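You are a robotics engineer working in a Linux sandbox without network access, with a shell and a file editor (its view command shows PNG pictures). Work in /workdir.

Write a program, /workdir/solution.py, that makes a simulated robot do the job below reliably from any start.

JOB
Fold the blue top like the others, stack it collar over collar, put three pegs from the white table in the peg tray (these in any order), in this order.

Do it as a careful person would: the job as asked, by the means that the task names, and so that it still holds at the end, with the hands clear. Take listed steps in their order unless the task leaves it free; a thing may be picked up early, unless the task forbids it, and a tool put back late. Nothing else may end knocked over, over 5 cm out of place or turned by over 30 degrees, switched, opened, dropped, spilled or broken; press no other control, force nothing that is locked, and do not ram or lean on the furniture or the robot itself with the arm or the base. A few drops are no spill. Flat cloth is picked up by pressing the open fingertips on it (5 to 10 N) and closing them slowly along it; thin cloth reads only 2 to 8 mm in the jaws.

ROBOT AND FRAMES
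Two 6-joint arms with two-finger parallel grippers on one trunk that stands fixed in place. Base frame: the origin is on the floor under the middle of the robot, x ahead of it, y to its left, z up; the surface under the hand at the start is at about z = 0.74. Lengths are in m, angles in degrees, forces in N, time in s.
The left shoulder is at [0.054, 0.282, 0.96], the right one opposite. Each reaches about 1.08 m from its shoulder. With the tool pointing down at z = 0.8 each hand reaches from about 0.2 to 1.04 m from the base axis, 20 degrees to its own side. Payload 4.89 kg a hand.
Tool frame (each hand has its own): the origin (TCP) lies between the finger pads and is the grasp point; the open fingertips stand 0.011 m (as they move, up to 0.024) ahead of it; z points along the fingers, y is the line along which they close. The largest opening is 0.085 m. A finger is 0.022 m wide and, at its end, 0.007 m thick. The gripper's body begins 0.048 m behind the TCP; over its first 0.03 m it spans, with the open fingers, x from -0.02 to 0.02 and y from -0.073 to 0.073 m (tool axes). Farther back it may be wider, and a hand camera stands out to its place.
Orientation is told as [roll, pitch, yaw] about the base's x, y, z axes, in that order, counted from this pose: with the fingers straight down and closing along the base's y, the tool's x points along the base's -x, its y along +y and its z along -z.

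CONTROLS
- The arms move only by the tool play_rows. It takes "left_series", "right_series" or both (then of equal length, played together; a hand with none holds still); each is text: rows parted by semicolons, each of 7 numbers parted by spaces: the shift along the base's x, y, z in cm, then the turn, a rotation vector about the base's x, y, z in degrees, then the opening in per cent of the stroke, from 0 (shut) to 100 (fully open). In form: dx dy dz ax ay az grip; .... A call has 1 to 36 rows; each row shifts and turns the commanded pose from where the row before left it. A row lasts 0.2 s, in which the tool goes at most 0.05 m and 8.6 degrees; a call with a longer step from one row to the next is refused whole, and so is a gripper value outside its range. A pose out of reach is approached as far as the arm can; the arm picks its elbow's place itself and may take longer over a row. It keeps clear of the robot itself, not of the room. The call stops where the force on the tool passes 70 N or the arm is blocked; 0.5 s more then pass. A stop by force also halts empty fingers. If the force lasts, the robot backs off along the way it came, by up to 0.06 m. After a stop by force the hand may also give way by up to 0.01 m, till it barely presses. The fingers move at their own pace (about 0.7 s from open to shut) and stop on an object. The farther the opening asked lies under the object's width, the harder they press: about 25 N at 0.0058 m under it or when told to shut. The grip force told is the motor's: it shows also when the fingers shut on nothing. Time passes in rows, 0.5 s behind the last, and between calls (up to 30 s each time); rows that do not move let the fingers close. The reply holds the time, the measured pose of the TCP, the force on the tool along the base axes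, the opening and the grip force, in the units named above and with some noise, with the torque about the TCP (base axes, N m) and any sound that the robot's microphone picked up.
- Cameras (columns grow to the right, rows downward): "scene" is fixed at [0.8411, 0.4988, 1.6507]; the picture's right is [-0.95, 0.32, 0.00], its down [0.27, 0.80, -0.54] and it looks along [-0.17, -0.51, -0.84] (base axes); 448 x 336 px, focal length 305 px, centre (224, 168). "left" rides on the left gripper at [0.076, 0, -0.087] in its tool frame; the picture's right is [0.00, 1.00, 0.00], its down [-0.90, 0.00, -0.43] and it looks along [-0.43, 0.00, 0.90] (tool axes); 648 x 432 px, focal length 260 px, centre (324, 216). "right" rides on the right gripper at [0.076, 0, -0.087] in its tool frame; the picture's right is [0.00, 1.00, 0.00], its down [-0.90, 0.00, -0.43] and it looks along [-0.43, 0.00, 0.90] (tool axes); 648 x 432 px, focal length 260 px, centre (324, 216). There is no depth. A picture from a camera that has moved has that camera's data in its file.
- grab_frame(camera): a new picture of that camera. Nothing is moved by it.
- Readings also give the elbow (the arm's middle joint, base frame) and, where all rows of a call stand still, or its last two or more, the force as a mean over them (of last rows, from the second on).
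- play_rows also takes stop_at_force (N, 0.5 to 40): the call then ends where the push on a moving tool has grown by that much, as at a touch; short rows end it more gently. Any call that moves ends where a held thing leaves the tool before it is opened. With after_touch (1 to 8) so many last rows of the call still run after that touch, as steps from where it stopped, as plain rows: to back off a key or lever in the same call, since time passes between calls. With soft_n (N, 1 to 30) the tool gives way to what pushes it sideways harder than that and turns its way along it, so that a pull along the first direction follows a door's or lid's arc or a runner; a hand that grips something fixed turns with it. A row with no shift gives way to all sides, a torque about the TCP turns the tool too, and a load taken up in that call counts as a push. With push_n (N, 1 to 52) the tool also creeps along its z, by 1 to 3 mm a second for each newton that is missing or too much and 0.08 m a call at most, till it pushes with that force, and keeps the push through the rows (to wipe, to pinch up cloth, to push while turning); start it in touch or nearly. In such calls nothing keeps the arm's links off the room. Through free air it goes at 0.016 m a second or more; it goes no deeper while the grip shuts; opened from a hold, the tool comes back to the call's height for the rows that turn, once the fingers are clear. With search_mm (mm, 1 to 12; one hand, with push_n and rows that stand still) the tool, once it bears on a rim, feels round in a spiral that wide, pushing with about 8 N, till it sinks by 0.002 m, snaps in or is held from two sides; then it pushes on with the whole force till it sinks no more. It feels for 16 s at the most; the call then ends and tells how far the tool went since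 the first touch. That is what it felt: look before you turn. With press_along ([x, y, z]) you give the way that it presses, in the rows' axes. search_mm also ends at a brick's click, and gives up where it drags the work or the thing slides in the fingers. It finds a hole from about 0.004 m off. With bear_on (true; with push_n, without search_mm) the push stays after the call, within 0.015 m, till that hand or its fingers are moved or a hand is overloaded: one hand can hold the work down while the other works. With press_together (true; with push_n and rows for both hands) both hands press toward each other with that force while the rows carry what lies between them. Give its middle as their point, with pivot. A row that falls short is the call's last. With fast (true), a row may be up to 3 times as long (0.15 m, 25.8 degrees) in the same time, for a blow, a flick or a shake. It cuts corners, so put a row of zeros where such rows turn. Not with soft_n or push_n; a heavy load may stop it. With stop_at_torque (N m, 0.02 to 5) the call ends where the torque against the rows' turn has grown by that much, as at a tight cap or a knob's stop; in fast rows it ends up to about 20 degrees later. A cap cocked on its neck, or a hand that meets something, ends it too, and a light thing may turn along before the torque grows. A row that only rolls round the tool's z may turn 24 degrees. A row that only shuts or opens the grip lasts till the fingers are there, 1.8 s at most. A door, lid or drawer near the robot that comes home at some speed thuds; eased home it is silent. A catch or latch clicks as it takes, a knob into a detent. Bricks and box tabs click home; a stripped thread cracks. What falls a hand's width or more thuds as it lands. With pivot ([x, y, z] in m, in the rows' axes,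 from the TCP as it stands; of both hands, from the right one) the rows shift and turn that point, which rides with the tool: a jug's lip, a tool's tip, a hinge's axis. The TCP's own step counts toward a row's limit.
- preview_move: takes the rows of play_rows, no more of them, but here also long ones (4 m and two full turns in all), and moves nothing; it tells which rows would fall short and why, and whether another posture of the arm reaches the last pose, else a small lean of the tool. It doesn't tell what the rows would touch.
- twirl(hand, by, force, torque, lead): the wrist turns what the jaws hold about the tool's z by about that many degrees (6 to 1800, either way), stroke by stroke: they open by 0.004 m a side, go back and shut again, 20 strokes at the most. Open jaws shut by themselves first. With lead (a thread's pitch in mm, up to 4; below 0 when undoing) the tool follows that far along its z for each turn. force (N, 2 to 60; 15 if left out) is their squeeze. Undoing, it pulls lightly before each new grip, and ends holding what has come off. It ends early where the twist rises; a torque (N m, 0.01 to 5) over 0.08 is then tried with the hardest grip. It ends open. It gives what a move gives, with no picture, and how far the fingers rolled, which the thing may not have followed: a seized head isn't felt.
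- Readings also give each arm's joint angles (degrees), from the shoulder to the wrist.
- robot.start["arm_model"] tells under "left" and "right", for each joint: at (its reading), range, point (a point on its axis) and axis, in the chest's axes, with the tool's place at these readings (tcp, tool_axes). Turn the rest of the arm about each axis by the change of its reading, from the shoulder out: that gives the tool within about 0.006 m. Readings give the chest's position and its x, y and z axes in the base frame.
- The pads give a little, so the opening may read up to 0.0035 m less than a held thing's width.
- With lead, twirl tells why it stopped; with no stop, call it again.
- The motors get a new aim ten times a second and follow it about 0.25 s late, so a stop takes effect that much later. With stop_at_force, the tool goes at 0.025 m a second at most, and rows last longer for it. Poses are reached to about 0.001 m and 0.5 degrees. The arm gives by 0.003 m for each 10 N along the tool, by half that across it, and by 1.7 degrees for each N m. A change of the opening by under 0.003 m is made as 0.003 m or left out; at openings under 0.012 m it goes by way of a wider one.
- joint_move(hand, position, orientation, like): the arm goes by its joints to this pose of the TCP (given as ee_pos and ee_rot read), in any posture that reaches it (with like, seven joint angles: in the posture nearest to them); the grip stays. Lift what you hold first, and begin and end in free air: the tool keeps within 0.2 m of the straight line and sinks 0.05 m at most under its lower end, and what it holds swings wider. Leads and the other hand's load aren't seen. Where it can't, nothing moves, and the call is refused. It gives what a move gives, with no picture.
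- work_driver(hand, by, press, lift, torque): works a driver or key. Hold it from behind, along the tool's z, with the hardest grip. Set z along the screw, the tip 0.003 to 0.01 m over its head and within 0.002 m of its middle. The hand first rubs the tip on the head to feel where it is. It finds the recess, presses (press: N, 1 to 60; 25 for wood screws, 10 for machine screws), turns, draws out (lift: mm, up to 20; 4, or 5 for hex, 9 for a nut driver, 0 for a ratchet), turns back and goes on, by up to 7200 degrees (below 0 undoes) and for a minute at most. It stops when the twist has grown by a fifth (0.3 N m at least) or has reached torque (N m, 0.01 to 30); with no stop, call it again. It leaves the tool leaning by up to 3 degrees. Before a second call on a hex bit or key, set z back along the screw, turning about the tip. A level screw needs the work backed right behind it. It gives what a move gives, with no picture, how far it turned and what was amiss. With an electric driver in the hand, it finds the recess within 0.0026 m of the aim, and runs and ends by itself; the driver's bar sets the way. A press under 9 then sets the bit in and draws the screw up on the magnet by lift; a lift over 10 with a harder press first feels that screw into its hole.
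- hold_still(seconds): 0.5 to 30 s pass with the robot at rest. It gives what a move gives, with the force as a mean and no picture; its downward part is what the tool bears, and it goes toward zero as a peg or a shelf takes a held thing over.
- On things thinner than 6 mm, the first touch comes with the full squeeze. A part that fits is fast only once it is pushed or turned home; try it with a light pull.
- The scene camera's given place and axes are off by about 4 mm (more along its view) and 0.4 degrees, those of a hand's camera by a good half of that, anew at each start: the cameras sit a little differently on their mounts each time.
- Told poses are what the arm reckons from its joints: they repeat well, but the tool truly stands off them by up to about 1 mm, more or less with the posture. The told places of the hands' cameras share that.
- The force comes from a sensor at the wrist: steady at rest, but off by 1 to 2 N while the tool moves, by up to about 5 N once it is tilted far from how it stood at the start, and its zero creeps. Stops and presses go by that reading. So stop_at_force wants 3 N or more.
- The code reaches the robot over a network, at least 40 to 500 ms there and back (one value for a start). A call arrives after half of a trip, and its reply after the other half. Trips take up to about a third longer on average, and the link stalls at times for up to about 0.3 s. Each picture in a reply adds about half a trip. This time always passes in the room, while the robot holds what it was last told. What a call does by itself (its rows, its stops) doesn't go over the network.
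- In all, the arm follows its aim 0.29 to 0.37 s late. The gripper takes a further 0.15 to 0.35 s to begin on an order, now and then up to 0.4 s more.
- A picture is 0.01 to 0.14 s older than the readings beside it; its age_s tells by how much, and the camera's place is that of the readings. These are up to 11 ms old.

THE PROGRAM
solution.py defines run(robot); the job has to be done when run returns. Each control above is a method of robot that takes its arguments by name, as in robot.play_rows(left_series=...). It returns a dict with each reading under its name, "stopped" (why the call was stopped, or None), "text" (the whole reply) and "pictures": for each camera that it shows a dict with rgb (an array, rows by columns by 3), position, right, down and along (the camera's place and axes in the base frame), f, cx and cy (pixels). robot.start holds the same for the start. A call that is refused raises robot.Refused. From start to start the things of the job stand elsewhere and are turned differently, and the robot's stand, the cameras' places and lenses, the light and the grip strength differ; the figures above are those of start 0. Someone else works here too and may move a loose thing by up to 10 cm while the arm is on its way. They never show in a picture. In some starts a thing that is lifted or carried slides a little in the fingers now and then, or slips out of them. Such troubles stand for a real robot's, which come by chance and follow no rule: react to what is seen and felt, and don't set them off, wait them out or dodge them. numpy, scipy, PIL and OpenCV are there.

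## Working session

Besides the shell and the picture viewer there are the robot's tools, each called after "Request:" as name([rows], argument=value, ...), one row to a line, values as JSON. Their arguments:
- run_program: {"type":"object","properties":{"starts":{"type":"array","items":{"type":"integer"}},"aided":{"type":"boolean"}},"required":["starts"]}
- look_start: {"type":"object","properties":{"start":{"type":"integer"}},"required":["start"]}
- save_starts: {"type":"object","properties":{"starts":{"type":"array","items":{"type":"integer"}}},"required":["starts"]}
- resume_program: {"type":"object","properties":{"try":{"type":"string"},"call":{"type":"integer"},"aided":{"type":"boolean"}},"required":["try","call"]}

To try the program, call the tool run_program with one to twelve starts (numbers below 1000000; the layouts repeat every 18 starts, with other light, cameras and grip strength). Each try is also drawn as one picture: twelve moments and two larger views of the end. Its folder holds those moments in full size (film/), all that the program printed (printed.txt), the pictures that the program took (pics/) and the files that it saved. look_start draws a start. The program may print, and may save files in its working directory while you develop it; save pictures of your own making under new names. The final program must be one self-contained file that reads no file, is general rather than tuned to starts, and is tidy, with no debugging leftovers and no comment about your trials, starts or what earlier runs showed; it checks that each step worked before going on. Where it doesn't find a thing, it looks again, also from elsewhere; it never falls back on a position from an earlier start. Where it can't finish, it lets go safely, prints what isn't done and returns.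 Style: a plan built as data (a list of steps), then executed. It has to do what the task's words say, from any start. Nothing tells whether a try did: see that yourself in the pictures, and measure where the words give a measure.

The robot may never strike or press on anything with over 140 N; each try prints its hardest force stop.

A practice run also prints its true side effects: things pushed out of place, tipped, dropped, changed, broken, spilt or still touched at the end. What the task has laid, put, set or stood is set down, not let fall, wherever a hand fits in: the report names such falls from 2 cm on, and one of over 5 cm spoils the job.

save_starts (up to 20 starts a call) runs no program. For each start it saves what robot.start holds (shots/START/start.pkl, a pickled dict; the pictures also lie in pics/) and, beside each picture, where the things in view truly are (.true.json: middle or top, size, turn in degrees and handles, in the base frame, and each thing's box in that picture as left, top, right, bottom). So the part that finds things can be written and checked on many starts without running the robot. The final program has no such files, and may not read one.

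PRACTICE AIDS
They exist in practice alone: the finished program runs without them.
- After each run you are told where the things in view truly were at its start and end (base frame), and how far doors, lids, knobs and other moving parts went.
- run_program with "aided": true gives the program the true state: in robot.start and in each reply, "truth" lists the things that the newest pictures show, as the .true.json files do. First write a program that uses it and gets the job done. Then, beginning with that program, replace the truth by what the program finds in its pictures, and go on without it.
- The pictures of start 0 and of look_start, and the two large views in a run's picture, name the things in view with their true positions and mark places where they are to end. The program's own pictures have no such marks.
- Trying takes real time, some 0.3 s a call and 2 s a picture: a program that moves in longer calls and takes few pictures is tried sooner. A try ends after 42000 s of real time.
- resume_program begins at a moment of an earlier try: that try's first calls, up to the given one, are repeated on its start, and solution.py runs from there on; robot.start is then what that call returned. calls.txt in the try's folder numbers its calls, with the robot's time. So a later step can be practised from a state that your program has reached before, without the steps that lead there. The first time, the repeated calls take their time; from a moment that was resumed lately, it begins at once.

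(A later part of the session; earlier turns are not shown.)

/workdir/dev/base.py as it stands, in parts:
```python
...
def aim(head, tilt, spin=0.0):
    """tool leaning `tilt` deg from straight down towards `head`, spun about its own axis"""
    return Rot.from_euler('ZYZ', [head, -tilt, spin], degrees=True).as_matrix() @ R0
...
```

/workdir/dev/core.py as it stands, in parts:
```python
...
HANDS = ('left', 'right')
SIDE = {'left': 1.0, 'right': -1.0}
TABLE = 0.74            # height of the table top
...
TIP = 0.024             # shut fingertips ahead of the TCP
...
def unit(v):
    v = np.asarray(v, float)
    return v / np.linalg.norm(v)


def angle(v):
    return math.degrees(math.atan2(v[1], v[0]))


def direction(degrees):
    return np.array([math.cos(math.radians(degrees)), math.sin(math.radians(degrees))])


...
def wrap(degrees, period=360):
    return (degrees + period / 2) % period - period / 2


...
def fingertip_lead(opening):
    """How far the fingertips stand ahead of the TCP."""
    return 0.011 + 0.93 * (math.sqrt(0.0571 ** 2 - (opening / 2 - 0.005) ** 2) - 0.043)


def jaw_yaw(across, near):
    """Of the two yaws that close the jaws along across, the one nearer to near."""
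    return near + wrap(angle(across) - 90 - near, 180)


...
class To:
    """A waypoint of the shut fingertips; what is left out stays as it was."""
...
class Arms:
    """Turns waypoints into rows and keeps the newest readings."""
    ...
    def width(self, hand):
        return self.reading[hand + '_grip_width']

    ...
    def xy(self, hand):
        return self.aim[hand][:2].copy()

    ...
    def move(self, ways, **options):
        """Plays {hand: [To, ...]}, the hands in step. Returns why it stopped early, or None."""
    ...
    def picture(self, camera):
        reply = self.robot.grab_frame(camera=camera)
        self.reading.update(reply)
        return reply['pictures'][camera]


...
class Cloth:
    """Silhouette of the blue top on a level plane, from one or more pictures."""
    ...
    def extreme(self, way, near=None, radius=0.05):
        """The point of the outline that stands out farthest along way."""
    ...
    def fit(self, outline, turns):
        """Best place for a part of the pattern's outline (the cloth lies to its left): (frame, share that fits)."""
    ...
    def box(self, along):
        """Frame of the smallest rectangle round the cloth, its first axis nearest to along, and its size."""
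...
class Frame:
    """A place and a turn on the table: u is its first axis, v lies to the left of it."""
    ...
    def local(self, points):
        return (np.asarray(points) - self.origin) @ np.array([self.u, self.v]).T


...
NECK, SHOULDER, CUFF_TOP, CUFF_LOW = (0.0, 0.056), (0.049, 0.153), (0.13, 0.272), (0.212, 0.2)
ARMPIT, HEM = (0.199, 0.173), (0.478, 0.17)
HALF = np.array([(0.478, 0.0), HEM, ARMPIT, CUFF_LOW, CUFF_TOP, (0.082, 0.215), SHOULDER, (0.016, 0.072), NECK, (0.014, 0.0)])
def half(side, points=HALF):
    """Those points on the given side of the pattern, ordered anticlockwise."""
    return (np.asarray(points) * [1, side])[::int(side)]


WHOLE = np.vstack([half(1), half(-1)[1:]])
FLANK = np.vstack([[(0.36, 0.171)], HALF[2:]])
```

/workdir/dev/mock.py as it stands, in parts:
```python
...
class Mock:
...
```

View /tmp/f6.png

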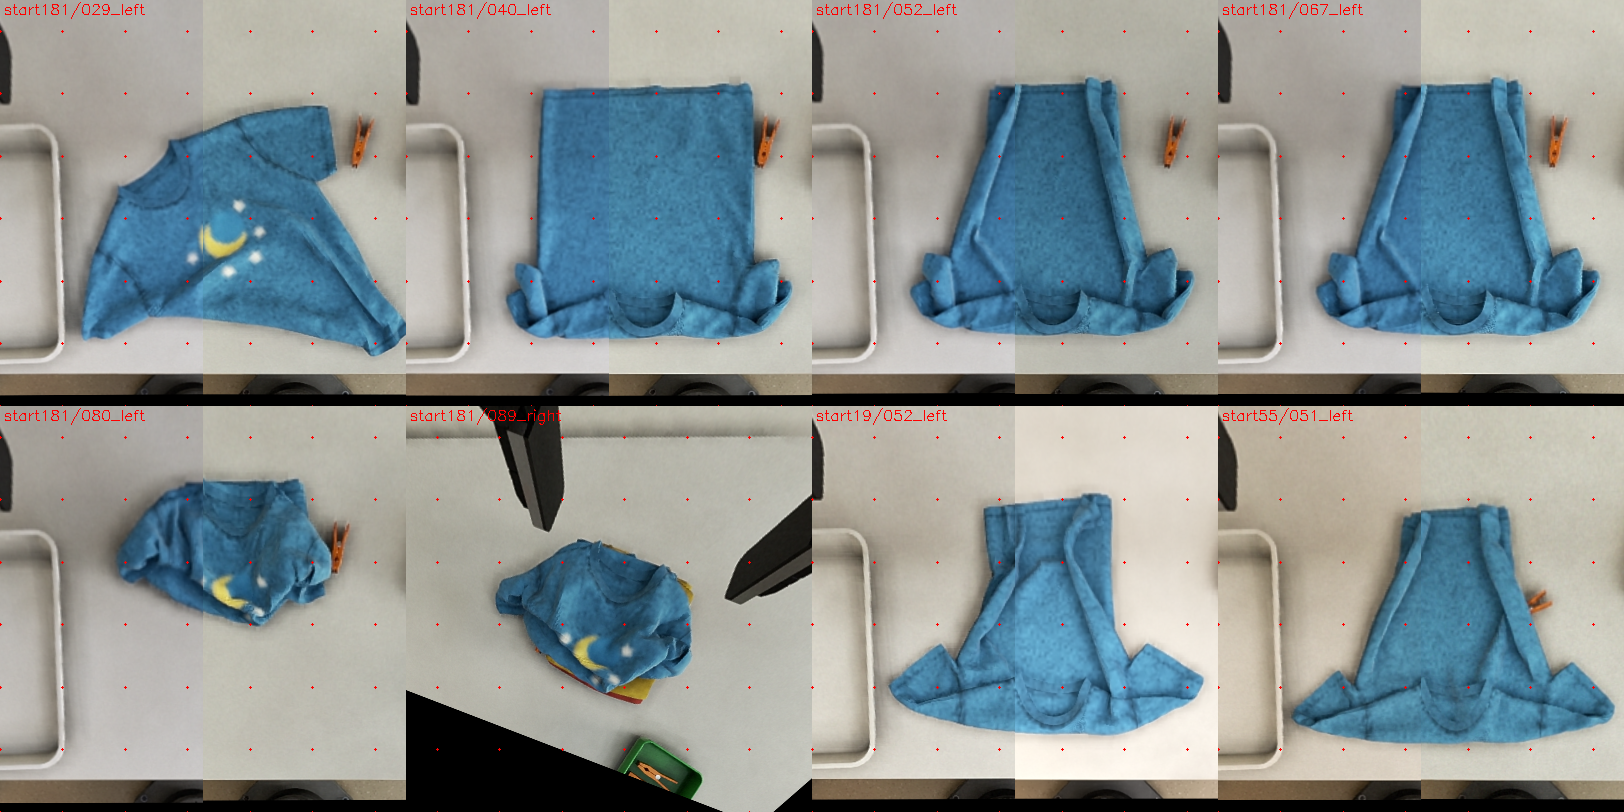

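View /tmp/s.png

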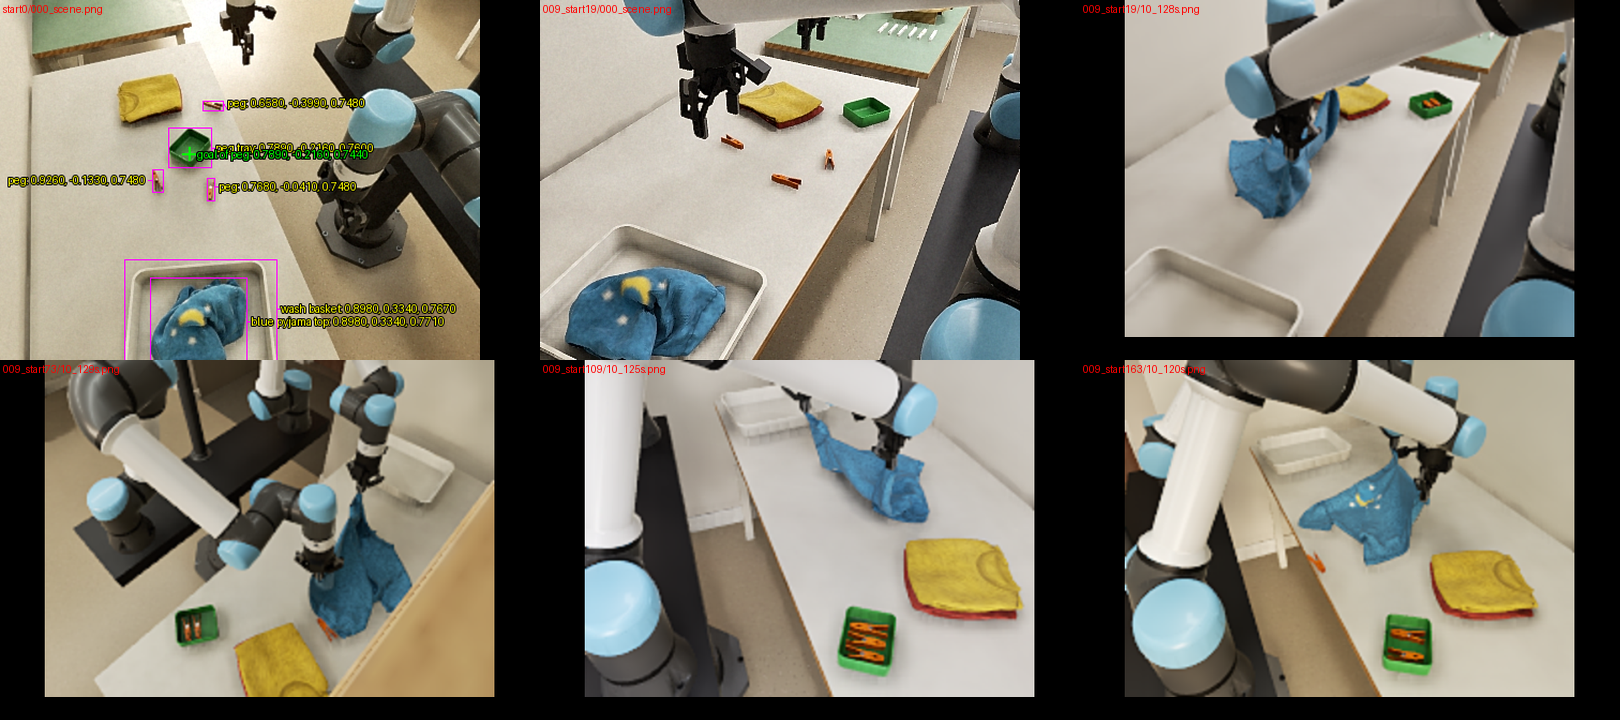

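```bash
cd /workdir; cat dev/mock.py; cat /tmp/m.py; grep -h "^flat\|^whole\|^sep" runs/009_start*/log.txt | cut -c1-150 | grep -v "t="; tail -5 runs/009_start127/log.txt; grep -h "stopped\|fell" runs/009_start*/log.txt | cut -c1-250
```

```text
"""Offline stand-in: checks row limits, reach and arm-to-arm clearance, draws a fake top for the cameras."""
import sys, pickle, json, math, numpy as np, cv2
from scipy.spatial.transform import Rotation as Rot
sys.path.insert(0, '/workdir/dev')
import base
def caps(h, p, R):
    k = base.ik(h, p, R)
    if 'q' not in k: return k, []
    s = base.SIDE[h]; a = math.radians(-s*k['q'][0]); fw = np.array([math.cos(a), math.sin(a), 0]); lat = np.array([-math.sin(a), math.cos(a), 0])*s
    S = np.array([0.06, 0.42*s, 0.96]); q2 = math.radians(k['q'][1]); E = S + 0.425*(fw*math.sin(q2) + np.array([0, 0, math.cos(q2)])); F = k['W1'] + lat*0.127
    z = R[:, 2]; cam = p + R @ [0.076, 0, -0.087]
    return k, [('finger', p + z*0.015, p - z*0.04, 0.015), ('hand', p - z*0.08, k['W'] - z*0.03, 0.045), ('knuckle', p - z*0.055 + R[:, 1]*0.045, p - z*0.055 - R[:, 1]*0.045, 0.02), ('cam', cam, cam, 0.027), ('w2', k['W'], k['W1'], 0.045), ('w1', k['W1'], F, 0.045),
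               ('fore', F, E, 0.045), ('upper', S - lat*0.137, E - lat*0.137, 0.06)]
def segd(a, b):
    t = np.linspace(0, 1, 9)[:, None]; P = a[1] + (a[2]-a[1])*t; Q = b[1] + (b[2]-b[1])*t
    return np.linalg.norm(P[:, None]-Q[None], axis=2).min() - a[3] - b[3]
class Mock:
    class Refused(Exception): pass
    def __init__(s, i, draw):
        s.start = pickle.load(open(f'/workdir/shots/{i}/start.pkl', 'rb')); s.draw = draw
        th = {}
        for c in ('left', 'right', 'scene'):
            for t in json.load(open(f'/workdir/shots/{i}/pics/000_{c}.true.json'))['things']: th[(t['name'], str(t.get('centre')))] = t
        s.start['truth'] = list(th.values()); s.s = {k: v for k, v in s.start.items() if k != 'pictures'}; s.s['stopped'] = None; s.n = 0
        s.P = {h: (np.array(s.s[h+'_ee_pos']), Rot.from_euler('xyz', s.s[h+'_ee_rot'], degrees=True).as_matrix() @ base.R0) for h in base.SIDE}
    def play_rows(s, **kw):
        s.n += 1; rows = {h: np.array([[float(x) for x in r.split()] for r in kw[h+'_series'].split(';')]) for h in base.SIDE if h+'_series' in kw}
        N = {len(r) for r in rows.values()}; assert len(N) == 1; N = N.pop(); assert N <= 36; bad = {}
        for i in range(N):
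            for h in rows:
                r = rows[h][i]; assert np.linalg.norm(r[:3]) <= 5 and np.linalg.norm(r[3:6]) <= 8.6 and 0 <= r[6] <= 100, r
                s.P[h] = (s.P[h][0] + r[:3]/100, Rot.from_rotvec(r[3:6], degrees=True).as_matrix() @ s.P[h][1])
            C = {}
            for h in base.SIDE:
                k, C[h] = caps(h, *s.P[h])
                if 'q' not in k or k['q'][2] > 158 or abs(k['q'][5]) > 170 or not 12 < k['q'][4] < 168 or k['q'][1] < -90 or not -60 < k['q'][3] < 268: bad['ik'+h] = (i, s.P[h][0].round(3), k.get('q'), round(k['D'], 3))
                for c in C[h][1:]:
                    if min(c[1][2], c[2][2]) - c[3] < 0.75 and c[1][0] > 0.3: bad['low'+h+c[0]] = (i, round(min(c[1][2], c[2][2]) - c[3], 3))
            if C['left'] and C['right']:
                d = min((segd(a, b), a[0], b[0]) for a in C['left'] for b in C['right'])
                if d[0] < min(0.025, bad.get('near', (1,))[0]): bad['near'] = (round(d[0], 3), d[1], d[2], i, s.P['left'][0].round(2), s.P['right'][0].round(2))
        if bad: print('   BAD call', s.n, bad)
        for h in rows:
            s.s[h+'_ee_pos'] = s.P[h][0].round(4).tolist(); s.s[h+'_ee_rot'] = Rot.from_matrix(s.P[h][1] @ base.R0).as_euler('xyz', degrees=True).round(1).tolist()
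            s.s[h+'_grip_width'] = max(0.003, rows[h][-1, 6]*0.00085)
        s.s['t'] += N*0.2 + 0.6
        return dict(s.s)
    def grab_frame(s, camera):
        pic = dict(s.start['pictures'][camera])
        if camera != 'scene':
            p, R = s.P[camera]; pic.update(position=p + R @ [0.076, 0, -0.087], right=R[:, 1], down=R @ [-0.903, 0, -0.43], along=R @ [-0.43, 0, 0.903])
            im = np.full((432, 648, 3), 200, 'u1')
            for poly, z, col in s.draw(s, camera):
                u, v, d = base.project(pic, np.c_[poly, np.full(len(poly), z)]); cv2.fillPoly(im, [np.int32(np.c_[u, v]*8 - 4)], col, cv2.LINE_AA, 3)
            pic['rgb'] = im
        return dict(s.s, pictures={camera: pic})
import sys, os; sys.path.insert(0,'/workdir/dev'); sys.path.insert(0,'/workdir')
from mock import *; import solution as S
os.makedirs('/tmp/mk',exist_ok=True); os.chdir('/tmp/mk')
def draw(m, cam):
    tag=[l for l in open('log.txt').read().splitlines() if ' t=' in l]; last=tag[-1].split()[0]; nf=sum(l.startswith('fold ') for l in tag); B='B' in open('log.txt').readline()
    f=S.Frame([0.645,0.31],-90); W=S.WHOLE.copy()
    rect=lambda x0,x1,y0,y1: np.array([[x0,y0],[x1,y0],[x1,y1],[x0,y1]])
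    if last=='lay1': P=np.array([[0.62,0.04],[0.68,0.12],[0.68,0.27],[0.52,0.27],[0.56,0.1]])
    elif last=='lay2': P=np.array([[0.63,0.25],[0.7,0.18],[0.7,-0.1],[0.6,-0.1],[0.6,0.1],[0.54,0.18]])
    elif last=='diag': P=S.Frame([0.68,0.21],219).at(*W[W[:,1]>-0.1].T)
    elif last=='flat': P=f.at(*W.T)
    elif last=='fold':
        W[:,1]=np.clip(W[:,1],-0.103 if (nf>1 or not B) else -1,0.103 if (nf>1 or B) else 1); P=f.at(*W.T)
    elif last=='half': P=rect(0.54,0.75,0.07,0.31) if 'hem' in open('log.txt').readline() else rect(0.54,0.75,-0.17,0.07)
    else: P=rect(0.6,0.84,-0.49,-0.27)
    return [(P,0.745,(70,140,200))]
for s in [1,19,37,55,73,91,109,127,145,163,181,199]:
    m=Mock(s,draw); S.run(m); print(s,'t',round(m.s['t']))
    txt=open('log.txt').read()
    if 'Trace' in txt: print(txt[-900:])
    pass
sep 0.3633087512003886
flat area 0.138 moon 0 ([[0.7, -0.162, 0.742], [0.435, -0.15, 0.753], [0.383, 0.161, 0.755], [0.845, 0.05, 0.746]], [0.648, 0.22, 0.742], 0.77, 0.786)
whole [0.63688944 0.23423312] 257.98675701209913 0.48130841121495327
sep 0.3768586268492384
flat area 0.143 moon 0 ([[0.709, -0.171, 0.742], [0.462, -0.153, 0.742], [0.374, 0.173, 0.758], [0.873, 0.072, 0.741]], [0.647, 0.242, 0.742], 0.78, 0
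whole [0.65994934 0.25174248] 257.46742313711286 0.5607476635514018
sep 0.3688671212959021
flat area 0.145 moon 0 ([[0.708, -0.196, 0.742], [0.46, -0.151, 0.741], [0.378, 0.181, 0.76], [0.861, 0.065, 0.741]], [0.65, 0.244, 0.742], 0.8, 0.783
whole [0.65599471 0.25306567] 257.04141999628985 0.6051401869158879
sep 0.36604253138169124
flat area 0.146 moon 0 ([[0.694, -0.139, 0.742], [0.429, -0.144, 0.757], [0.328, 0.2, 0.742], [0.788, 0.075, 0.741]], [0.6, 0.253, 0.742], 0.81, 0.775
whole [0.60061119 0.2673529 ] 255.9570805800518 0.4485981308411215
sep 0.3537655620137896
flat area 0.133 moon 264 ([[0.533, -0.176, 0.752], [0.834, -0.169, 0.742], [0.916, 0.16, 0.749], [0.433, 0.115, 0.749]], [0.687, 0.151, 0.741], 0.74, 
whole [0.66978851 0.29814122] 272.72809213356214 0.43457943925233644
sep 0.3731072566927482
flat area 0.138 moon 256 ([[0.565, -0.212, 0.745], [0.836, -0.168, 0.742], [0.921, 0.176, 0.75], [0.423, 0.117, 0.749]], [0.69, 0.166, 0.742], 0.76, 0
whole [0.65226778 0.28239714] 280.98837264610245 0.5677570093457944
sep 0.36918239963201055
flat area 0.131 moon 0 ([[0.708, -0.134, 0.757], [0.501, -0.145, 0.745], [0.374, 0.19, 0.76], [0.857, 0.025, 0.744]], [0.652, 0.22, 0.743], 0.72, 0.78
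whole [0.66387759 0.22182337] 250.63376301812977 0.4976635514018692
sep 0.37572958424426156
flat area 0.149 moon 158 ([[0.678, -0.209, 0.742], [0.864, -0.183, 0.742], [0.921, 0.168, 0.746], [0.435, 0.038, 0.75]], [0.648, 0.215, 0.742], 0.84, 
whole [0.64161055 0.22838452] 286.02806625748434 0.5350467289719626
sep 0.3790227874070213
flat area 0.126 moon 0 ([[0.668, -0.1, 0.742], [0.485, -0.129, 0.754], [0.327, 0.209, 0.749], [0.796, 0.033, 0.743]], [0.609, 0.237, 0.746], 0.7, 0.77
whole [0.61395282 0.23624563] 249.48005217862192 0.48598130841121495
sep 0.364715717508232
flat area 0.139 moon 0 ([[0.729, -0.145, 0.742], [0.436, -0.135, 0.747], [0.329, 0.197, 0.747], [0.794, 0.062, 0.746]], [0.607, 0.245, 0.742], 0.76, 0
whole [0.5803281  0.32411078] 269.65481186779994 0.4322429906542056
sep 0.3678292644644807
flat area 0.146 moon 0 ([[0.743, -0.166, 0.742], [0.476, -0.155, 0.742], [0.375, 0.18, 0.761], [0.873, 0.06, 0.742]], [0.652, 0.236, 0.742], 0.81, 0.7
whole [0.65980067 0.24374686] 257.14362678040163 0.5
sep 0.34787207725791847
flat area 0.113 moon 0 ([[0.601, -0.131, 0.742], [0.449, -0.138, 0.743], [0.341, 0.169, 0.75], [0.799, 0.063, 0.745]], [0.612, 0.2, 0.757], 0.63, 0.77
whole [0.62031492 0.2190464 ] 250.8866360771066 0.35514018691588783
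  File "solution.py", line 430, in fold_over
    e = {'left': c.extreme(s*f.v, f.at(CUFF_TOP[0], s*CUFF_TOP[1]), 0.08), 'right': c.extreme(s*f.v, corner - f.u*0.026, 0.02)}
                                                                                                     ~~~~~~~^~~~~~~~~~~
TypeError: unsupported operand type(s) for -: 'NoneType' and 'float'

tray      t=17.8 wall=264 | r [0.701, -0.168, 0.83, -14.6, 0.122, 0.072] F[0.2, 0.2, 0.3] w0.0078 stopped in row 4 (right hand): the held thing left the tool; the commanded pose is now the
```

```bash
cd /workdir; grep -h "^peg" runs/009_start{73,91,163}/log.txt | cut -c1-150
cat > dev/e5.py <<'E'

import time, traceback
FS = [352.2, 397.6, 310.4, 345.4, 311.3, 347.6, 392.6, 359.2, 286.5, 346.7, 329.0, 311.9]
#            route hem    open tilt sweep two-hand  transfer
VARIANTS = [('A', 'lift', .032, 50, 0, 0, 'a'), ('A', 'wipe', .032, 0, 0, 1, 'low'), ('A', 'lift', .026, 25, 1, 0, 'c'),
            ('A', 'high', .040, 25, 0, 1, 'a'), ('A', 'lift', .026, 0, 0, 0, 'a'), ('A', 'wipe', .032, 25, 0, 0, 't'),
            ('A', 'lift', .040, 50, 1, 1, 'low'), ('A', 'lift', .032, 50, 0, 1, 'c'),
            ('B', 'flip', .032, 0, 0, 1, 'low'), ('B', 'flip', .040, 0, 0, 1, 'a'), ('B', 'flip', .026, 0, 0, 1, 'c'), ('A', 'hang', .032, 25, 0, 1, 'low')]
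def run(robot):
    k = int(np.argmin([abs(f - robot.start['pictures']['scene']['f']) for f in FS]))
    ROUTE, HEMOP, OPEN, TILT, SWEEP, TWO, TR = VARIANTS[k]
    A = Arms(robot); out = open('log.txt', 'w'); t0 = time.time()
    def say(*a): print(*a, file=out, flush=True)
    say('variant', k, VARIANTS[k])
    def go(tag, ways, **kw):
        st = A.move(ways, **kw); r = A.reading
        say('%-9s t=%.1f wall=%.0f' % (tag, r['t'], time.time()-t0), *['| %s %s F%s w%.4f' % (h[0], A.aim[h][:6].round(3).tolist(), r[h+'_force'], A.width(h)) for h in ways], st and st[:90])
        return st
    def things(name): return [t for t in A.reading.get('truth', []) if t['name'] == name]
    def see(tag, cams, z=TABLE+0.005):
        c = Cloth([A.picture(h) for h in cams], z); t = things('blue pyjama top')
        say(tag, 'area %.3f moon %d' % (c.area, len(c.moon)), t and (t[0].get('own_corners'), t[0].get('neck'), t[0].get('lies_open'), t[0].get('top_z'))); return c
    yc = 0.07
    def look(tag, pre={}, y=0):
        go(tag, {h: pre.get(h, [To(z=0.9)]) + [To([0.62, yc + y + SIDE[h]*0.19], 1.13, -90*SIDE[h], (0, 0), 0.085)] for h in HANDS})
        return see(tag, HANDS)
    def pinch(spots, w=OPEN, edge=True, sweep=0):
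        """hand -> (point, inward, yaw, lean)"""
        for attempt in range(3):
            down, shut = {}, {}
            for h, (e, d, yaw, lean) in spots.items():
                t = math.radians(np.linalg.norm(lean)); d = unit(d)
                c = e + d*((w/2 - 0.008 + attempt*0.006) if edge else 0) + (unit(lean)*0.008 if t > 0.1 else 0)
                z = TABLE + 0.011*math.sin(t) - attempt*0.0007; zo = z - (TIP - fingertip_lead(w))*math.cos(t) - 0.0003
                down[h] = [To(c, zo+0.06, yaw, lean, w), To(z=zo+0.008), To(z=zo, rows=2)]
                shut[h] = [To(c + d*w/2*(sweep and edge), z+0.0002, jaws=0, rows=5), To(z=z+0.0017, rows=3), To(z=z+0.014, rows=2)]
            go('press', down); go('pinched', shut)
            spots = {h: s for h, s in spots.items() if A.width(h) < 0.0008}
            if not spots: return
        raise RuntimeError('pinch failed')
    def comb(h, xy, z, d, gap=0.018): return [To(xy + d*0.002, z, jaws=gap, rows=2), To(xy + d*0.004, rows=2), To(xy + d*0.04, z+0.004, rows=3), To(z=z+0.07)]
    def inward(c, p):
        return unit(c.points[np.linalg.norm(c.points - p, axis=1) < 0.035].mean(0) - p)
    def start_yaw(now, later, yaw_later): return yaw_later - wrap(angle(later) - angle(now))
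    def near(c, way, p, r):
        while c.extreme(way, p, r) is None: r += 0.02
        return c.extreme(way, p, r)
    def seq(*ws): return {h: [w[h] for w in ws] for h in ws[0]}
    try:
        b = things('wash basket')[0]; f = Frame(b['centre'][:2], b['yaw']); rim = f.at(0, -0.131); heap = np.array(things('blue pyjama top')[0]['centre'][:2]) + [0, 0.15]
        pegs = [t['centre'][:2] for t in things('peg')]; tray = Frame([0.45, -0.461], 56)
        go('rim', {'left': [To(rim, 0.85, f.turn, jaws=0.04), To(z=0.772), To(z=0.7721, jaws=0, rows=4)]})
        go('basket', {'left': [To(rim + [0, 0.15], 0.773, step=0.025), To(jaws=0.03, z=0.7731, rows=3), To(z=0.9), To(heap, 0.95)]})
        i = 0
        for _ in range(7):
            go('over', {'right': [To(z=0.9), To([0.58, -0.12], 1.1, 0, (0, 0), 0.085)]}); A.picture('right')
            cand = [t for t in things('peg') if np.linalg.norm(np.array(t['centre'][:2]) - tray.origin) > 0.07]
            if not cand: break
            t = cand[0]
            go('peg', {'right': [To(t['centre'][:2], 0.8, jaw_yaw(direction(t['yaw']), 0), jaws=0.045), To(z=0.7445), To(z=0.745, jaws=0.008, rows=4)]}); w = A.width('right')
            if w < 0.012 or go('tray', {'right': [To(z=0.83), To(tray.at([0.026, -0.026, 0][i % 3], 0), 0.83, jaw_yaw(tray.u, 0)), To(z=0.775)]}): continue
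            go('set', {'right': [To(z=0.751 if i < 2 else 0.757)]}, stop_at_force=4); i += 1
            go('drop', {'right': [To(jaws=w + 0.006, z=A.z('right') + 0.0001, rows=3), To(z=0.85)]})
        go('near', {'left': [To(heap, 0.86, 0, jaws=0.06)], 'right': [To([0.62, yc-0.36], 1.02, 90, jaws=0.085)]})
        go('lay1', {'left': [To(z=0.766), To(z=0.767, jaws=0, rows=3), To(z=0.769, rows=4), To(heap - [0, 0.05], 1.076), To([0.62, yc-0.08], 1.056), To([0.62, yc-0.06], 0.996), To([0.62, yc+0.18], 0.836)],
                    'right': [To()]*6 + [To([0.62, yc-0.08], 1.05)]})
        c = see('lay1', ['right']); rim = c.rim[(c.rim - A.xy('left')) @ -Y > 0.05]; B = rim[np.argmax(np.linalg.norm(rim - A.xy('left'), axis=1))]
        B = c.extreme(B - A.xy('left'), B); d = unit(inward(c, B) + unit(A.xy('left') - B)); say('B', B, d)
        pinch({'right': (B, d, start_yaw(d, Y, 0), (0, 0))}, 0.036)
        for again in range(2):
            go('lay2', {'left': [To(jaws=0.06, rows=3), To([0.55, yc+0.42], 1.02, -90), To(jaws=0.085), To(), To(), To([0.62, yc+0.15])],
                        'right': [To(z=A.z('right')+0.04), To([0.62, yc+0.03], 0.98), To([0.62, yc+0.15], 1.31, -35 - 40*again, direction(55)*50), To(rows=2), To([0.62, yc+0.14], 1.25), To([0.62, yc-0.2], 0.976, lean=(0, 0))]})
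            c = see('lay2', ['left']); end = c.extreme(Y); S = c.extreme([-1, 0.5], end, 0.17)
            back = c.rim[(c.rim[:, 1] < S[1]) & (c.rim[:, 1] > S[1] - 0.17) & (c.rim[:, 0] < end[0] + 0.05)]
            hull = cv2.convexHull(c.rim.astype('f4')); notch = max([cv2.pointPolygonTest(hull, tuple(map(float, p)), True) for p in back] + [0])
            say('S', S, 'end', end, 'notch', notch)
            if notch > 0.014: break
        d = inward(c, S); pinch({'left': (S, d, start_yaw(d, -Y, 0), (0, 0))}, 0.036)
        def both(x, z, half, yaw=None, lean=None): return {h: To([x, yc + SIDE[h]*half], z, yaw, lean) for h in HANDS}
        go('lay3', seq(both(0.75, 1.116, 0.22), both(0.82, 1.076, 0.23, 0), both(0.48, 0.806, 0.228, None, (0, 0)), both(0.41, 0.756, 0.228)))
        go('diag', {'left': comb('left', A.xy('left'), 0.756, -X) + [To([0.62, yc+0.06], 1.13, -90, jaws=0.085)]})
        c = see('diag', ['left']); f, share = c.fit(half(1, FLANK), range(180, 270, 8)); T = near(c, f.v, f.at(*CUFF_TOP), 0.06); say('flank', f.origin, f.turn, share, T)
        pinch({'left': (T, -f.v, start_yaw(-f.v, X, -90), (0, 0))}, 0.036)
        sep = min(np.linalg.norm(A.xy('left') - A.xy('right')), 0.35); say('sep', np.linalg.norm(A.xy('left') - A.xy('right')))
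        def side(x, z, **kw): return {'left': To([x, yc - 0.11 + sep*0.96], z, -90, **kw), 'right': To([x + sep*0.275, yc - 0.11], z, -60, **kw)}
        mid = {'left': To([0.74, yc + 0.1], 1.0), 'right': To([0.62, yc - 0.17], 1.0)}
        go('lay4', seq(mid, side(0.80, 1.26), side(0.81, 1.245, rows=2), side(0.46, 0.82, lean=(0, 0)), side(0.385, 0.757)))
        c = look('side', {h: comb(h, A.xy(h), 0.757, -X) for h in HANDS}, 0.06)

        def hem_op(c, kind, u):
            """u: the way from the collar to the hem"""
            r = c.rim[c.rim @ u > (c.rim @ u).max() - 0.13]; out_ = {'left': X, 'right': -X}
            e = {h: r[np.argmax(r @ (u + 0.75*out_[h]))] for h in HANDS}; e = {h: near(c, u + 0.75*out_[h], e[h], 0.02) for h in HANDS}
            d = {h: inward(c, e[h]) for h in HANDS}; later = {h: unit(-u - out_[h]) for h in HANDS}; say('hem', e, d)
            yaw = {h: jaw_yaw(later[h], 0) for h in HANDS}; x0 = 0.645
            at = lambda a, z, half=0.148, **kw: {h: To(np.array([x0, yc]) + u*a + out_[h]*half, z, yaw[h], **kw) for h in HANDS}
            if kind == 'wipe':
                z = TABLE - (TIP - fingertip_lead(0.02)) + 0.0003
                go('touch', {h: [To(e[h] + d[h]*0.03, z + 0.06, start_yaw(d[h], later[h], yaw[h]), (0, 0), 0.02), To(z=z+0.008), To(z=z, rows=2)] for h in HANDS})
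                go('wipe', seq(at(0.219, z, 0.149, step=0.02)))
                return look('flat')
            pinch({h: (e[h], d[h], start_yaw(d[h], later[h], yaw[h]), (0, 0)) for h in HANDS}, 0.036)
            a0 = ((e['left'] + e['right'])/2 - [x0, yc]) @ u - 0.02
            if kind == 'lift': go('hemlift', seq(at(a0 - 0.02, 0.86), at(0.14, 0.88), at(0.2, 0.79), at(0.219, 0.757)))
            if kind == 'high': go('hemlift', seq(at(a0 - 0.12, 1.02), at(0.04, 1.02), at(0.2, 0.81), at(0.219, 0.757)))
            if kind == 'hang': go('hemlift', seq(at(a0 - 0.12, 1.02), at(-0.23, 1.25), at(-0.25, 1.22), at(-0.2, 1.16), at(0.17, 0.83), at(0.219, 0.757)))
            if kind == 'flip':
                go('hemlift', seq(at(a0 - 0.12, 1.02), at(-0.1, 1.26), at(0.255, 1.25), at(0.255, 1.22), at(0.2, 1.16))); A.picture('scene')
                yaw = {h: jaw_yaw(unit(u - out_[h]), yaw[h] + 90*np.sign(wrap(angle(u - out_[h]) - angle(later[h])))) for h in HANDS}
                go('hemlay', seq(at(-0.17, 0.83), at(-0.219, 0.757))); u = -u
            return look('flat', {h: comb(h, A.xy(h), 0.757, unit(u + out_[h])) for h in HANDS})
        c = hem_op(c, HEMOP, -Y); T0 = 90 if ROUTE == 'B' else 270; turns = range(T0 - 24, T0 + 25, 6)
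        top, low = ('left', 'right') if ROUTE == 'A' else ('right', 'left')
        f, share = c.fit(WHOLE, turns); say('whole', f.origin, f.turn, share)
        if share < 0.85:
            sides = {'left': np.sign(f.v @ X), 'right': -np.sign(f.v @ X)}
            e = {h: near(c, s*f.v - 0.2*f.u, f.at(CUFF_TOP[0], s*CUFF_TOP[1]), 0.12) for h, s in sides.items()}; d = {h: inward(c, e[h]) for h in HANDS}; say('sleeves', e, d)
            hem = f.at(0.478, 0); z = TABLE - (TIP - fingertip_lead(0.02)) + 0.0003
            g = Frame(f.at(f.local(c.rim)[:, 0].max() - 0.478, 0), f.turn); q = {h: g.at(CUFF_TOP[0] + 0.008, s*(CUFF_TOP[1] - 0.028)) for h, s in sides.items()}
            if k % 2:
                go('touch', {h: [To(e[h] + d[h]*0.03, z + 0.06, jaw_yaw(f.u, 0), (0, 0), 0.02), To(z=z+0.008), To(z=z, rows=2)] for h in HANDS})
                go('wipe', {h: [To(q[h], z, step=0.02)] for h in HANDS}); c = look('flat')
            else:
                pinch({h: (e[h], d[h], jaw_yaw(d[h], 90), (0, 0)) for h in HANDS}, 0.036)
                go('spread', {h: [To(z=0.80), To(q[h], 0.79), To(z=0.757)] for h in HANDS})
                c = look('flat', {h: comb(h, q[h], 0.757, sides[h]*f.v) for h in HANDS})
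            f, share = c.fit(WHOLE, turns); say('whole', f.origin, f.turn, share)
        M = 0.106
        def lines(c, f, s):
            q = f.local(c.rim); q = q[(q[:, 0] > 0.07) & (q[:, 0] < 0.43) & (q[:, 1]*s < 0)]; p = np.polyfit(q[:, 0], q[:, 1], 1); say('edge', p)
            return lambda a: np.polyval(p, a) + s*0.211
        def fold_over(c, f, s, line):
            n = -s*f.v; corner = near(c, f.u + s*f.v, f.at(HEM[0], s*HEM[1]), 0.06)
            e = {top: near(c, s*f.v, f.at(CUFF_TOP[0], s*CUFF_TOP[1]), 0.08), low: near(c, s*f.v, corner - f.u*0.026, 0.02)}
            a = f.local(corner)[0] - 0.02; e[low] = f.at(a, f.local(e[low])[1]); say('edges', e)
            pinch({h: (e[h], n, jaw_yaw(n, -90*SIDE[h]), (0, 0)) for h in HANDS}, sweep=SWEEP); ways = {}
            for h in HANDS:
                a, b = f.local(e[h]); p = f.at(a, line(a)); r = abs(b - line(a)) - (OPEN - 0.008); q = p + n*(r - 0.008); now = A.xy(h); zz = 0.762 if h == low else 0.766
                ways[h] = [To(now + (q - now)*t, zz + r*z, lean=-n*TILT*l, step=0.035) for t, z, l in ((0.15, 0.35, 0.2), (0.5, 0.62, 0.6), (0.85, 0.35, 0.9), (1, 0, 1))] + comb(h, q, zz, n, 0.016)
                say('fold', h, r, now, q)
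            return look('fold', ways)
        def fold_under(c, f, s, line):
            n = s*f.v; hem = f.local(near(c, f.u, f.at(HEM[0], line(HEM[0])), 0.03))[0] - 0.016
            sh = f.local(near(c, -f.u, f.at(0.03, line(0.03)), 0.02))[0] + 0.022
            e = {top: f.at(sh, line(sh)), low: f.at(hem, line(hem))}
            pinch({h: (e[h], n, jaw_yaw(n, -90*SIDE[h]), (0, 0)) for h in HANDS}, edge=False); ways = {}
            for h in HANDS:
                q = e[h] - n*(OPEN/2 - 0.004)
                ways[h] = [To(e[h] - n*0.05, 0.86), To(e[h] - n*0.135, 0.915), To(rows=2), To(e[h] - n*0.075, 0.85), To(q - n*0.012, 0.785), To(q, 0.76, rows=2)] + comb(h, q, 0.76, n, 0.022)
            return look('fold', ways)
        fold = fold_over if ROUTE == 'A' else fold_under; s = -1
        c = fold(c, f, s, lambda a: s*M)
        f, share = c.fit(half(-s, np.vstack([[(0.478, 0.06)], HALF[1:]])), turns); say('other', f.origin, f.turn, share)
        c = fold(c, f, -s, lines(c, f, -s))
        f, (L, Wd) = c.box(direction(T0)); L = np.ptp(f.local(c.rim)[:, 0]); say('strip', f.origin, f.turn, L, Wd)
        C = Frame([0.72, -0.38], -21); PZ = 0.781; toward = {'left': -X, 'right': X}; LEAN = {'left': 0, 'right': 20}
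        def lay(offs, pull, d, depth, yaws, m, C, PZ, leans, full=True):
            """the held edge ends on the side towards d"""
            hands = list(offs); at = lambda a, z, **kw: {h: To(C + d*a + offs[h], z, **kw) for h in hands}
            if full:
                lift = [{h: To(A.xy(h) + pull*0.05, 0.86) for h in hands}, {h: To(A.xy(h) + pull*0.12, 1.03) for h in hands}]
                over = {h: To(C - d*(depth/2 + 0.015) + offs[h], PZ + depth + 0.02, yaws[h], leans[h]) for h in hands}
                go('hang', seq(*lift, over)); A.picture('scene')
                path = [at(-depth/2 - 0.005, PZ + depth - m - 0.005), at(-0.025, PZ + depth*0.62)]
            else:
                path = [{h: To(A.xy(h) + pull*0.02, 0.87) for h in hands}, {h: To(C - d*depth/2 + offs[h], 0.88, yaws[h]) for h in hands}, at(0.02, 0.87)]
            path += [at(depth/2 - m - 0.02, PZ + 0.06), at(depth/2 - m, PZ + 0.025)]
            go('laid', {h: [w[h] for w in path] + comb(h, C + d*(depth/2 - m) + offs[h], PZ + 0.025, d, 0.035) + [To(z=0.93)] for h in hands})
        off = min(0.08, Wd/2 - 0.022); across = f.v*np.sign(f.v @ X); spot = np.array([0.68, -0.02]); turned = {'left': C.v*off, 'right': -C.v*off}
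        if ROUTE == 'B':
            pinch({h: (f.origin + across*SIDE[h]*off, f.u, jaw_yaw(f.u, 0), -across*SIDE[h]*LEAN[h]) for h in HANDS}, 0.04, edge=False)
            lay(turned, np.zeros(2), -C.u, 0.244, {h: A.yaw(h) + wrap(C.turn + 180 - f.turn) for h in HANDS}, 0.018, spot, TABLE, {h: -C.v*SIDE[h]*LEAN[h] for h in HANDS})
            c = look('turned', {h: [To()] for h in HANDS}, -0.05); n = C.u; flip = False
        else:
            n = -f.u; w = 0.036; m = w - 0.008
            e = {h: f.at(L/2, 0) + across*SIDE[h]*off for h in HANDS}
            e = {h: e[h] + f.u*((near(c, f.u, e[h], 0.02) - e[h]) @ f.u) for h in HANDS}
            pinch({h: (e[h], n, jaw_yaw(n, 0), -across*SIDE[h]*LEAN[h]) for h in HANDS}, w); ways = {}
            for h in HANDS:
                now = A.xy(h); q = f.at(-(L/2 - m - 0.012), 0) + across*SIDE[h]*off
                ways[h] = [To(now + (q - now)*t, z) for t, z in ((0.12, 0.845), (0.35, 0.905), (0.6, 0.91), (0.87, 0.84), (1, 0.778))] + comb(h, q, 0.778, n, 0.022)
            c = look('half', ways, 0.06); flip = True
            if TWO:
                f, size = c.box(n); say('bundle', f.origin, f.turn, size, c.area/size.prod()); across = f.v*np.sign(f.v @ X); w = 0.05
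                pinch({h: (f.at(-size[0]/2, 0) + across*SIDE[h]*off, f.u, jaw_yaw(f.u, 0), -across*SIDE[h]*LEAN[h]) for h in HANDS}, w)
                lay(turned, f.u, -C.u, min(size[0], 0.27), {h: A.yaw(h) + wrap(C.turn + 180 - f.turn) for h in HANDS}, w - 0.014, spot, TABLE, {h: -C.v*SIDE[h]*LEAN[h] for h in HANDS})
                c = look('turned', {h: [To()] for h in HANDS}, -0.05); n = C.u; flip = False
        f, size = c.box(n); say('bundle', f.origin, f.turn, size, c.area/size.prod())   # f.u: fold -> open end
        turn = wrap(C.turn - f.turn); w = 0.05; m = w - 0.014
        if TR == 'a': pull, d, depth = f.u, -C.u, size[0]; turn = wrap(turn + 180*flip)
        elif TR == 't': pull, d, depth = -f.u, C.u, size[0]
        elif flip: pull, d, depth = f.v*np.sign(f.v @ X), -C.v, size[1]
        else: pull, d, depth = f.v, -C.v, size[1]
        depth = min(depth, 0.27); e = f.origin - pull*depth/2 + (pull*0.012 if TR == 't' else 0); yaw = jaw_yaw(pull, 15 - turn/2)
        go('aside', {'left': [To([0.55, 0.45], 1.1)]})
        pinch({'right': (e, pull, yaw, (0, 0))}, 0.06 if TR == 't' else w)
        lay({'right': np.zeros(2)}, pull, d, depth, {'right': yaw + turn}, m + (0.02 if TR == 't' else 0), C.origin, PZ, {'right': (0, 0)}, TR != 'low')
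        go('end', {'left': [To([0.55, 0.2], 1.1)], 'right': [To(C.origin - C.u*0.03, 1.08, C.turn, (0, 0), 0.085)]})
        c = see('end', ['right'], 0.795); f, size = c.box(C.u); say('final', C.local(f.origin), f.turn - C.turn, size, c.area/size.prod(), [(t['centre'], t['yaw']) for t in things('folded pyjama top')])
        print('done', k)
    except Exception:
        say(traceback.format_exc()); print('failed', k); A.picture('scene')
E
cat dev/core.py dev/e5.py > solution.py
cat > /tmp/m.py <<'E'
import sys, os; sys.path.insert(0,'/workdir/dev'); sys.path.insert(0,'/workdir')
from mock import *; import solution as S
os.makedirs('/tmp/mk',exist_ok=True); os.chdir('/tmp/mk')
def draw(m, cam):
    tag=[l for l in open('log.txt').read().splitlines() if ' t=' in l]; last=tag[-1].split()[0]; nf=sum(l.startswith('fold ') for l in tag); B="'B'" in open('log.txt').readline()
    f=S.Frame([0.645,-0.17],90) if B else S.Frame([0.645,0.31],-90); W=S.WHOLE.copy()
    rect=lambda x0,x1,y0,y1: np.array([[x0,y0],[x1,y0],[x1,y1],[x0,y1]])
    if last=='lay1': P=np.array([[0.62,0.04],[0.68,0.12],[0.68,0.27],[0.52,0.27],[0.56,0.1]])
    elif last=='lay2': P=np.array([[0.63,0.25],[0.7,0.18],[0.7,-0.1],[0.6,-0.1],[0.6,0.1],[0.54,0.18]])
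    elif last=='diag': P=S.Frame([0.68,0.21],219).at(*W[W[:,1]>-0.1].T)
    elif last=='side': P=S.Frame([0.62,0.35],-90).at(*(W*0.83).T)
    elif last=='flat':
        if sum(l.startswith('flat ') for l in tag)==1: W[:,1]=np.clip(W[:,1],-0.21,0.22); W[:,0]*=0.95
        P=f.at(*W.T)
    elif last=='fold':
        W[:,1]=np.clip(W[:,1],-0.103,0.103 if nf>1 else 1); P=f.at(*W.T)
    elif last=='half': P=rect(0.54,0.75,0.07,0.31)
    elif last=='turned': P=S.Frame([0.68,-0.02],-21).at(*rect(-.12,.12,-.105,.105).T)
    else: P=rect(0.6,0.84,-0.49,-0.27)
    return [(P,0.745,(70,140,200))]
for s in [1,19,37,55,73,91,109,127,145,163,181,199]:
    m=Mock(s,draw); S.run(m); print(s,'t',round(m.s['t']))
    txt=open('log.txt').read(); open(f'log{s}.txt','w').write(txt)
    if 'Trace' in txt: print(txt[-900:])
E
python3 /tmp/m.py
```

```text
peg       t=15.5 wall=186 | r [0.732, -0.132, 0.745, -12.0, 0.0, 0.0] F[0.0, -0.3, -0.2] w0.0075 None
peg       t=31.1 wall=233 | r [0.518, -0.043, 0.745, 4.0, 0.0, 0.0] F[0.0, 0.2, 0.3] w0.0187 None
peg       t=47.4 wall=284 | r [0.459, -0.184, 0.745, -66.0, 0.0, 0.0] F[-0.3, 0.0, 0.4] w0.0187 None
peg       t=16.5 wall=192 | r [0.732, -0.132, 0.745, -12.0, 0.0, 0.0] F[-0.1, -0.1, 0.2] w0.0191 None
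peg       t=32.3 wall=242 | r [0.518, -0.043, 0.745, 4.0, 0.0, 0.0] F[0.1, -0.2, 0.9] w0.0079 None
peg       t=48.7 wall=288 | r [0.459, -0.184, 0.745, -66.0, 0.0, 0.0] F[-0.1, -0.6, 0.3] w0.0187 None
peg       t=15.2 wall=184 | r [0.732, -0.132, 0.745, -12.0, 0.0, 0.0] F[0.1, -0.8, 0.2] w0.0192 None
peg       t=29.9 wall=228 | r [0.518, -0.043, 0.745, 4.0, 0.0, 0.0] F[0.6, -0.7, 0.1] w0.0189 None
peg       t=44.3 wall=273 | r [0.459, -0.184, 0.745, -66.0, 0.0, 0.0] F[0.1, -0.6, 0.7] w0.0077 None
   BAD call 38 {'near': (np.float64(-0.022), 'upper', 'hand', 2, array([0.89, 0.19, 0.81]), array([0.4 , 0.19, 0.81]))}
   BAD call 39 {'near': (np.float64(-0.045), 'upper', 'hand', 8, array([0.93, 0.19, 0.85]), array([0.36, 0.19, 0.85]))}
done 0
1 t 209
   BAD call 36 {'near': (np.float64(-0.001), 'upper', 'hand', 3, array([0.89, 0.19, 0.76]), array([0.4 , 0.19, 0.76]))}
   BAD call 37 {'near': (np.float64(-0.054), 'upper', 'hand', 3, array([0.89, 0.19, 0.92]), array([0.4 , 0.19, 0.92]))}
   BAD call 49 {'near': (np.float64(0.007), 'cam', 'hand', 10, array([0.77, 0.12, 1.04]), array([0.66, 0.05, 1.04]))}
done 1
19 t 211
   BAD call 38 {'near': (np.float64(-0.022), 'upper', 'hand', 2, array([0.89, 0.19, 0.81]), array([0.4 , 0.19, 0.81]))}
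   BAD call 39 {'near': (np.float64(-0.045), 'upper', 'hand', 8, array([0.93, 0.19, 0.85]), array([0.36, 0.19, 0.85]))}
done 2
37 t 207
   BAD call 37 {'near': (np.float64(-0.001), 'upper', 'hand', 3, array([0.89, 0.19, 0.76]), array([0.4 , 0.19, 0.76]))}
   BAD call 38 {'near': (np.float64(-0.054), 'upper', 'hand', 3, array([0.89, 0.19, 0.92]), array([0.4 , 0.19, 0.92]))}
   BAD call 50 {'near': (np.float64(0.007), 'cam', 'hand', 10, array([0.77, 0.12, 1.04]), array([0.66, 0.05, 1.04]))}
done 3
55 t 220
   BAD call 38 {'near': (np.float64(-0.022), 'upper', 'hand', 2, array([0.89, 0.19, 0.81]), array([0.4 , 0.19, 0.81]))}
   BAD call 39 {'near': (np.float64(-0.045), 'upper', 'hand', 8, array([0.93, 0.19, 0.85]), array([0.36, 0.19, 0.85]))}
done 4
73 t 209
   BAD call 36 {'near': (np.float64(-0.001), 'upper', 'hand', 3, array([0.89, 0.19, 0.76]), array([0.4 , 0.19, 0.76]))}
   BAD call 37 {'near': (np.float64(-0.054), 'upper', 'hand', 3, array([0.89, 0.19, 0.92]), array([0.4 , 0.19, 0.92]))}
done 5
91 t 196
   BAD call 38 {'near': (np.float64(-0.022), 'upper', 'hand', 2, array([0.89, 0.19, 0.81]), array([0.4 , 0.19, 0.81]))}
   BAD call 39 {'near': (np.float64(-0.045), 'upper', 'hand', 8, array([0.93, 0.19, 0.85]), array([0.36, 0.19, 0.85]))}
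   BAD call 51 {'near': (np.float64(0.007), 'cam', 'hand', 10, array([0.77, 0.12, 1.04]), array([0.66, 0.05, 1.04]))}
done 6
109 t 223
   BAD call 37 {'near': (np.float64(-0.001), 'upper', 'hand', 3, array([0.89, 0.19, 0.76]), array([0.4 , 0.19, 0.76]))}
   BAD call 38 {'near': (np.float64(-0.054), 'upper', 'hand', 3, array([0.89, 0.19, 0.92]), array([0.4 , 0.19, 0.92]))}
   BAD call 50 {'near': (np.float64(0.007), 'cam', 'hand', 10, array([0.77, 0.12, 1.04]), array([0.66, 0.05, 1.04]))}
done 7
127 t 218
   BAD call 35 {'ikright': (13, array([0.497, 0.289, 0.781]), array([  49.1,   58.7,   55. ,  113.7,   90. , -175.9]), 0.725)}
   BAD call 36 {'ikright': (9, array([0.474, 0.302, 0.862]), array([ 50.9,  54. ,  51.7, 105.7,  90. , 177.8]), 0.735)}
   BAD call 50 {'near': (np.float64(0.007), 'cam', 'hand', 10, array([0.77, 0.04, 1.04]), array([ 0.66, -0.03,  1.04]))}
done 8
145 t 217
   BAD call 35 {'ikright': (13, array([0.497, 0.289, 0.781]), array([  49.1,   58.7,   55. ,  113.7,   90. , -175.9]), 0.725)}
   BAD call 36 {'ikright': (9, array([0.474, 0.302, 0.862]), array([ 50.9,  54. ,  51.7, 105.7,  90. , 177.8]), 0.735)}
   BAD call 49 {'near': (np.float64(0.007), 'cam', 'hand', 10, array([0.77, 0.04, 1.04]), array([ 0.66, -0.03,  1.04]))}
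done 9
163 t 213
   BAD call 35 {'ikright': (13, array([0.497, 0.289, 0.781]), array([  49.1,   58.7,   55. ,  113.7,   90. , -175.9]), 0.725)}
   BAD call 36 {'ikright': (9, array([0.474, 0.302, 0.862]), array([ 50.9,  54. ,  51.7, 105.7,  90. , 177.8]), 0.735)}
   BAD call 50 {'near': (np.float64(0.007), 'cam', 'hand', 10, array([0.77, 0.04, 1.04]), array([ 0.66, -0.03,  1.04]))}
done 10
181 t 220
   BAD call 34 {'near': (np.float64(0.017), 'upper', 'cam', 14, array([0.79, 0.32, 1.24]), array([0.49, 0.31, 1.24]))}
   BAD call 37 {'near': (np.float64(-0.001), 'upper', 'hand', 3, array([0.89, 0.19, 0.76]), array([0.4 , 0.19, 0.76]))}
   BAD call 38 {'near': (np.float64(-0.054), 'upper', 'hand', 3, array([0.89, 0.19, 0.92]), array([0.4 , 0.19, 0.92]))}
   BAD call 50 {'near': (np.float64(0.007), 'cam', 'hand', 10, array([0.77, 0.12, 1.04]), array([0.66, 0.05, 1.04]))}
done 11
199 t 219
```

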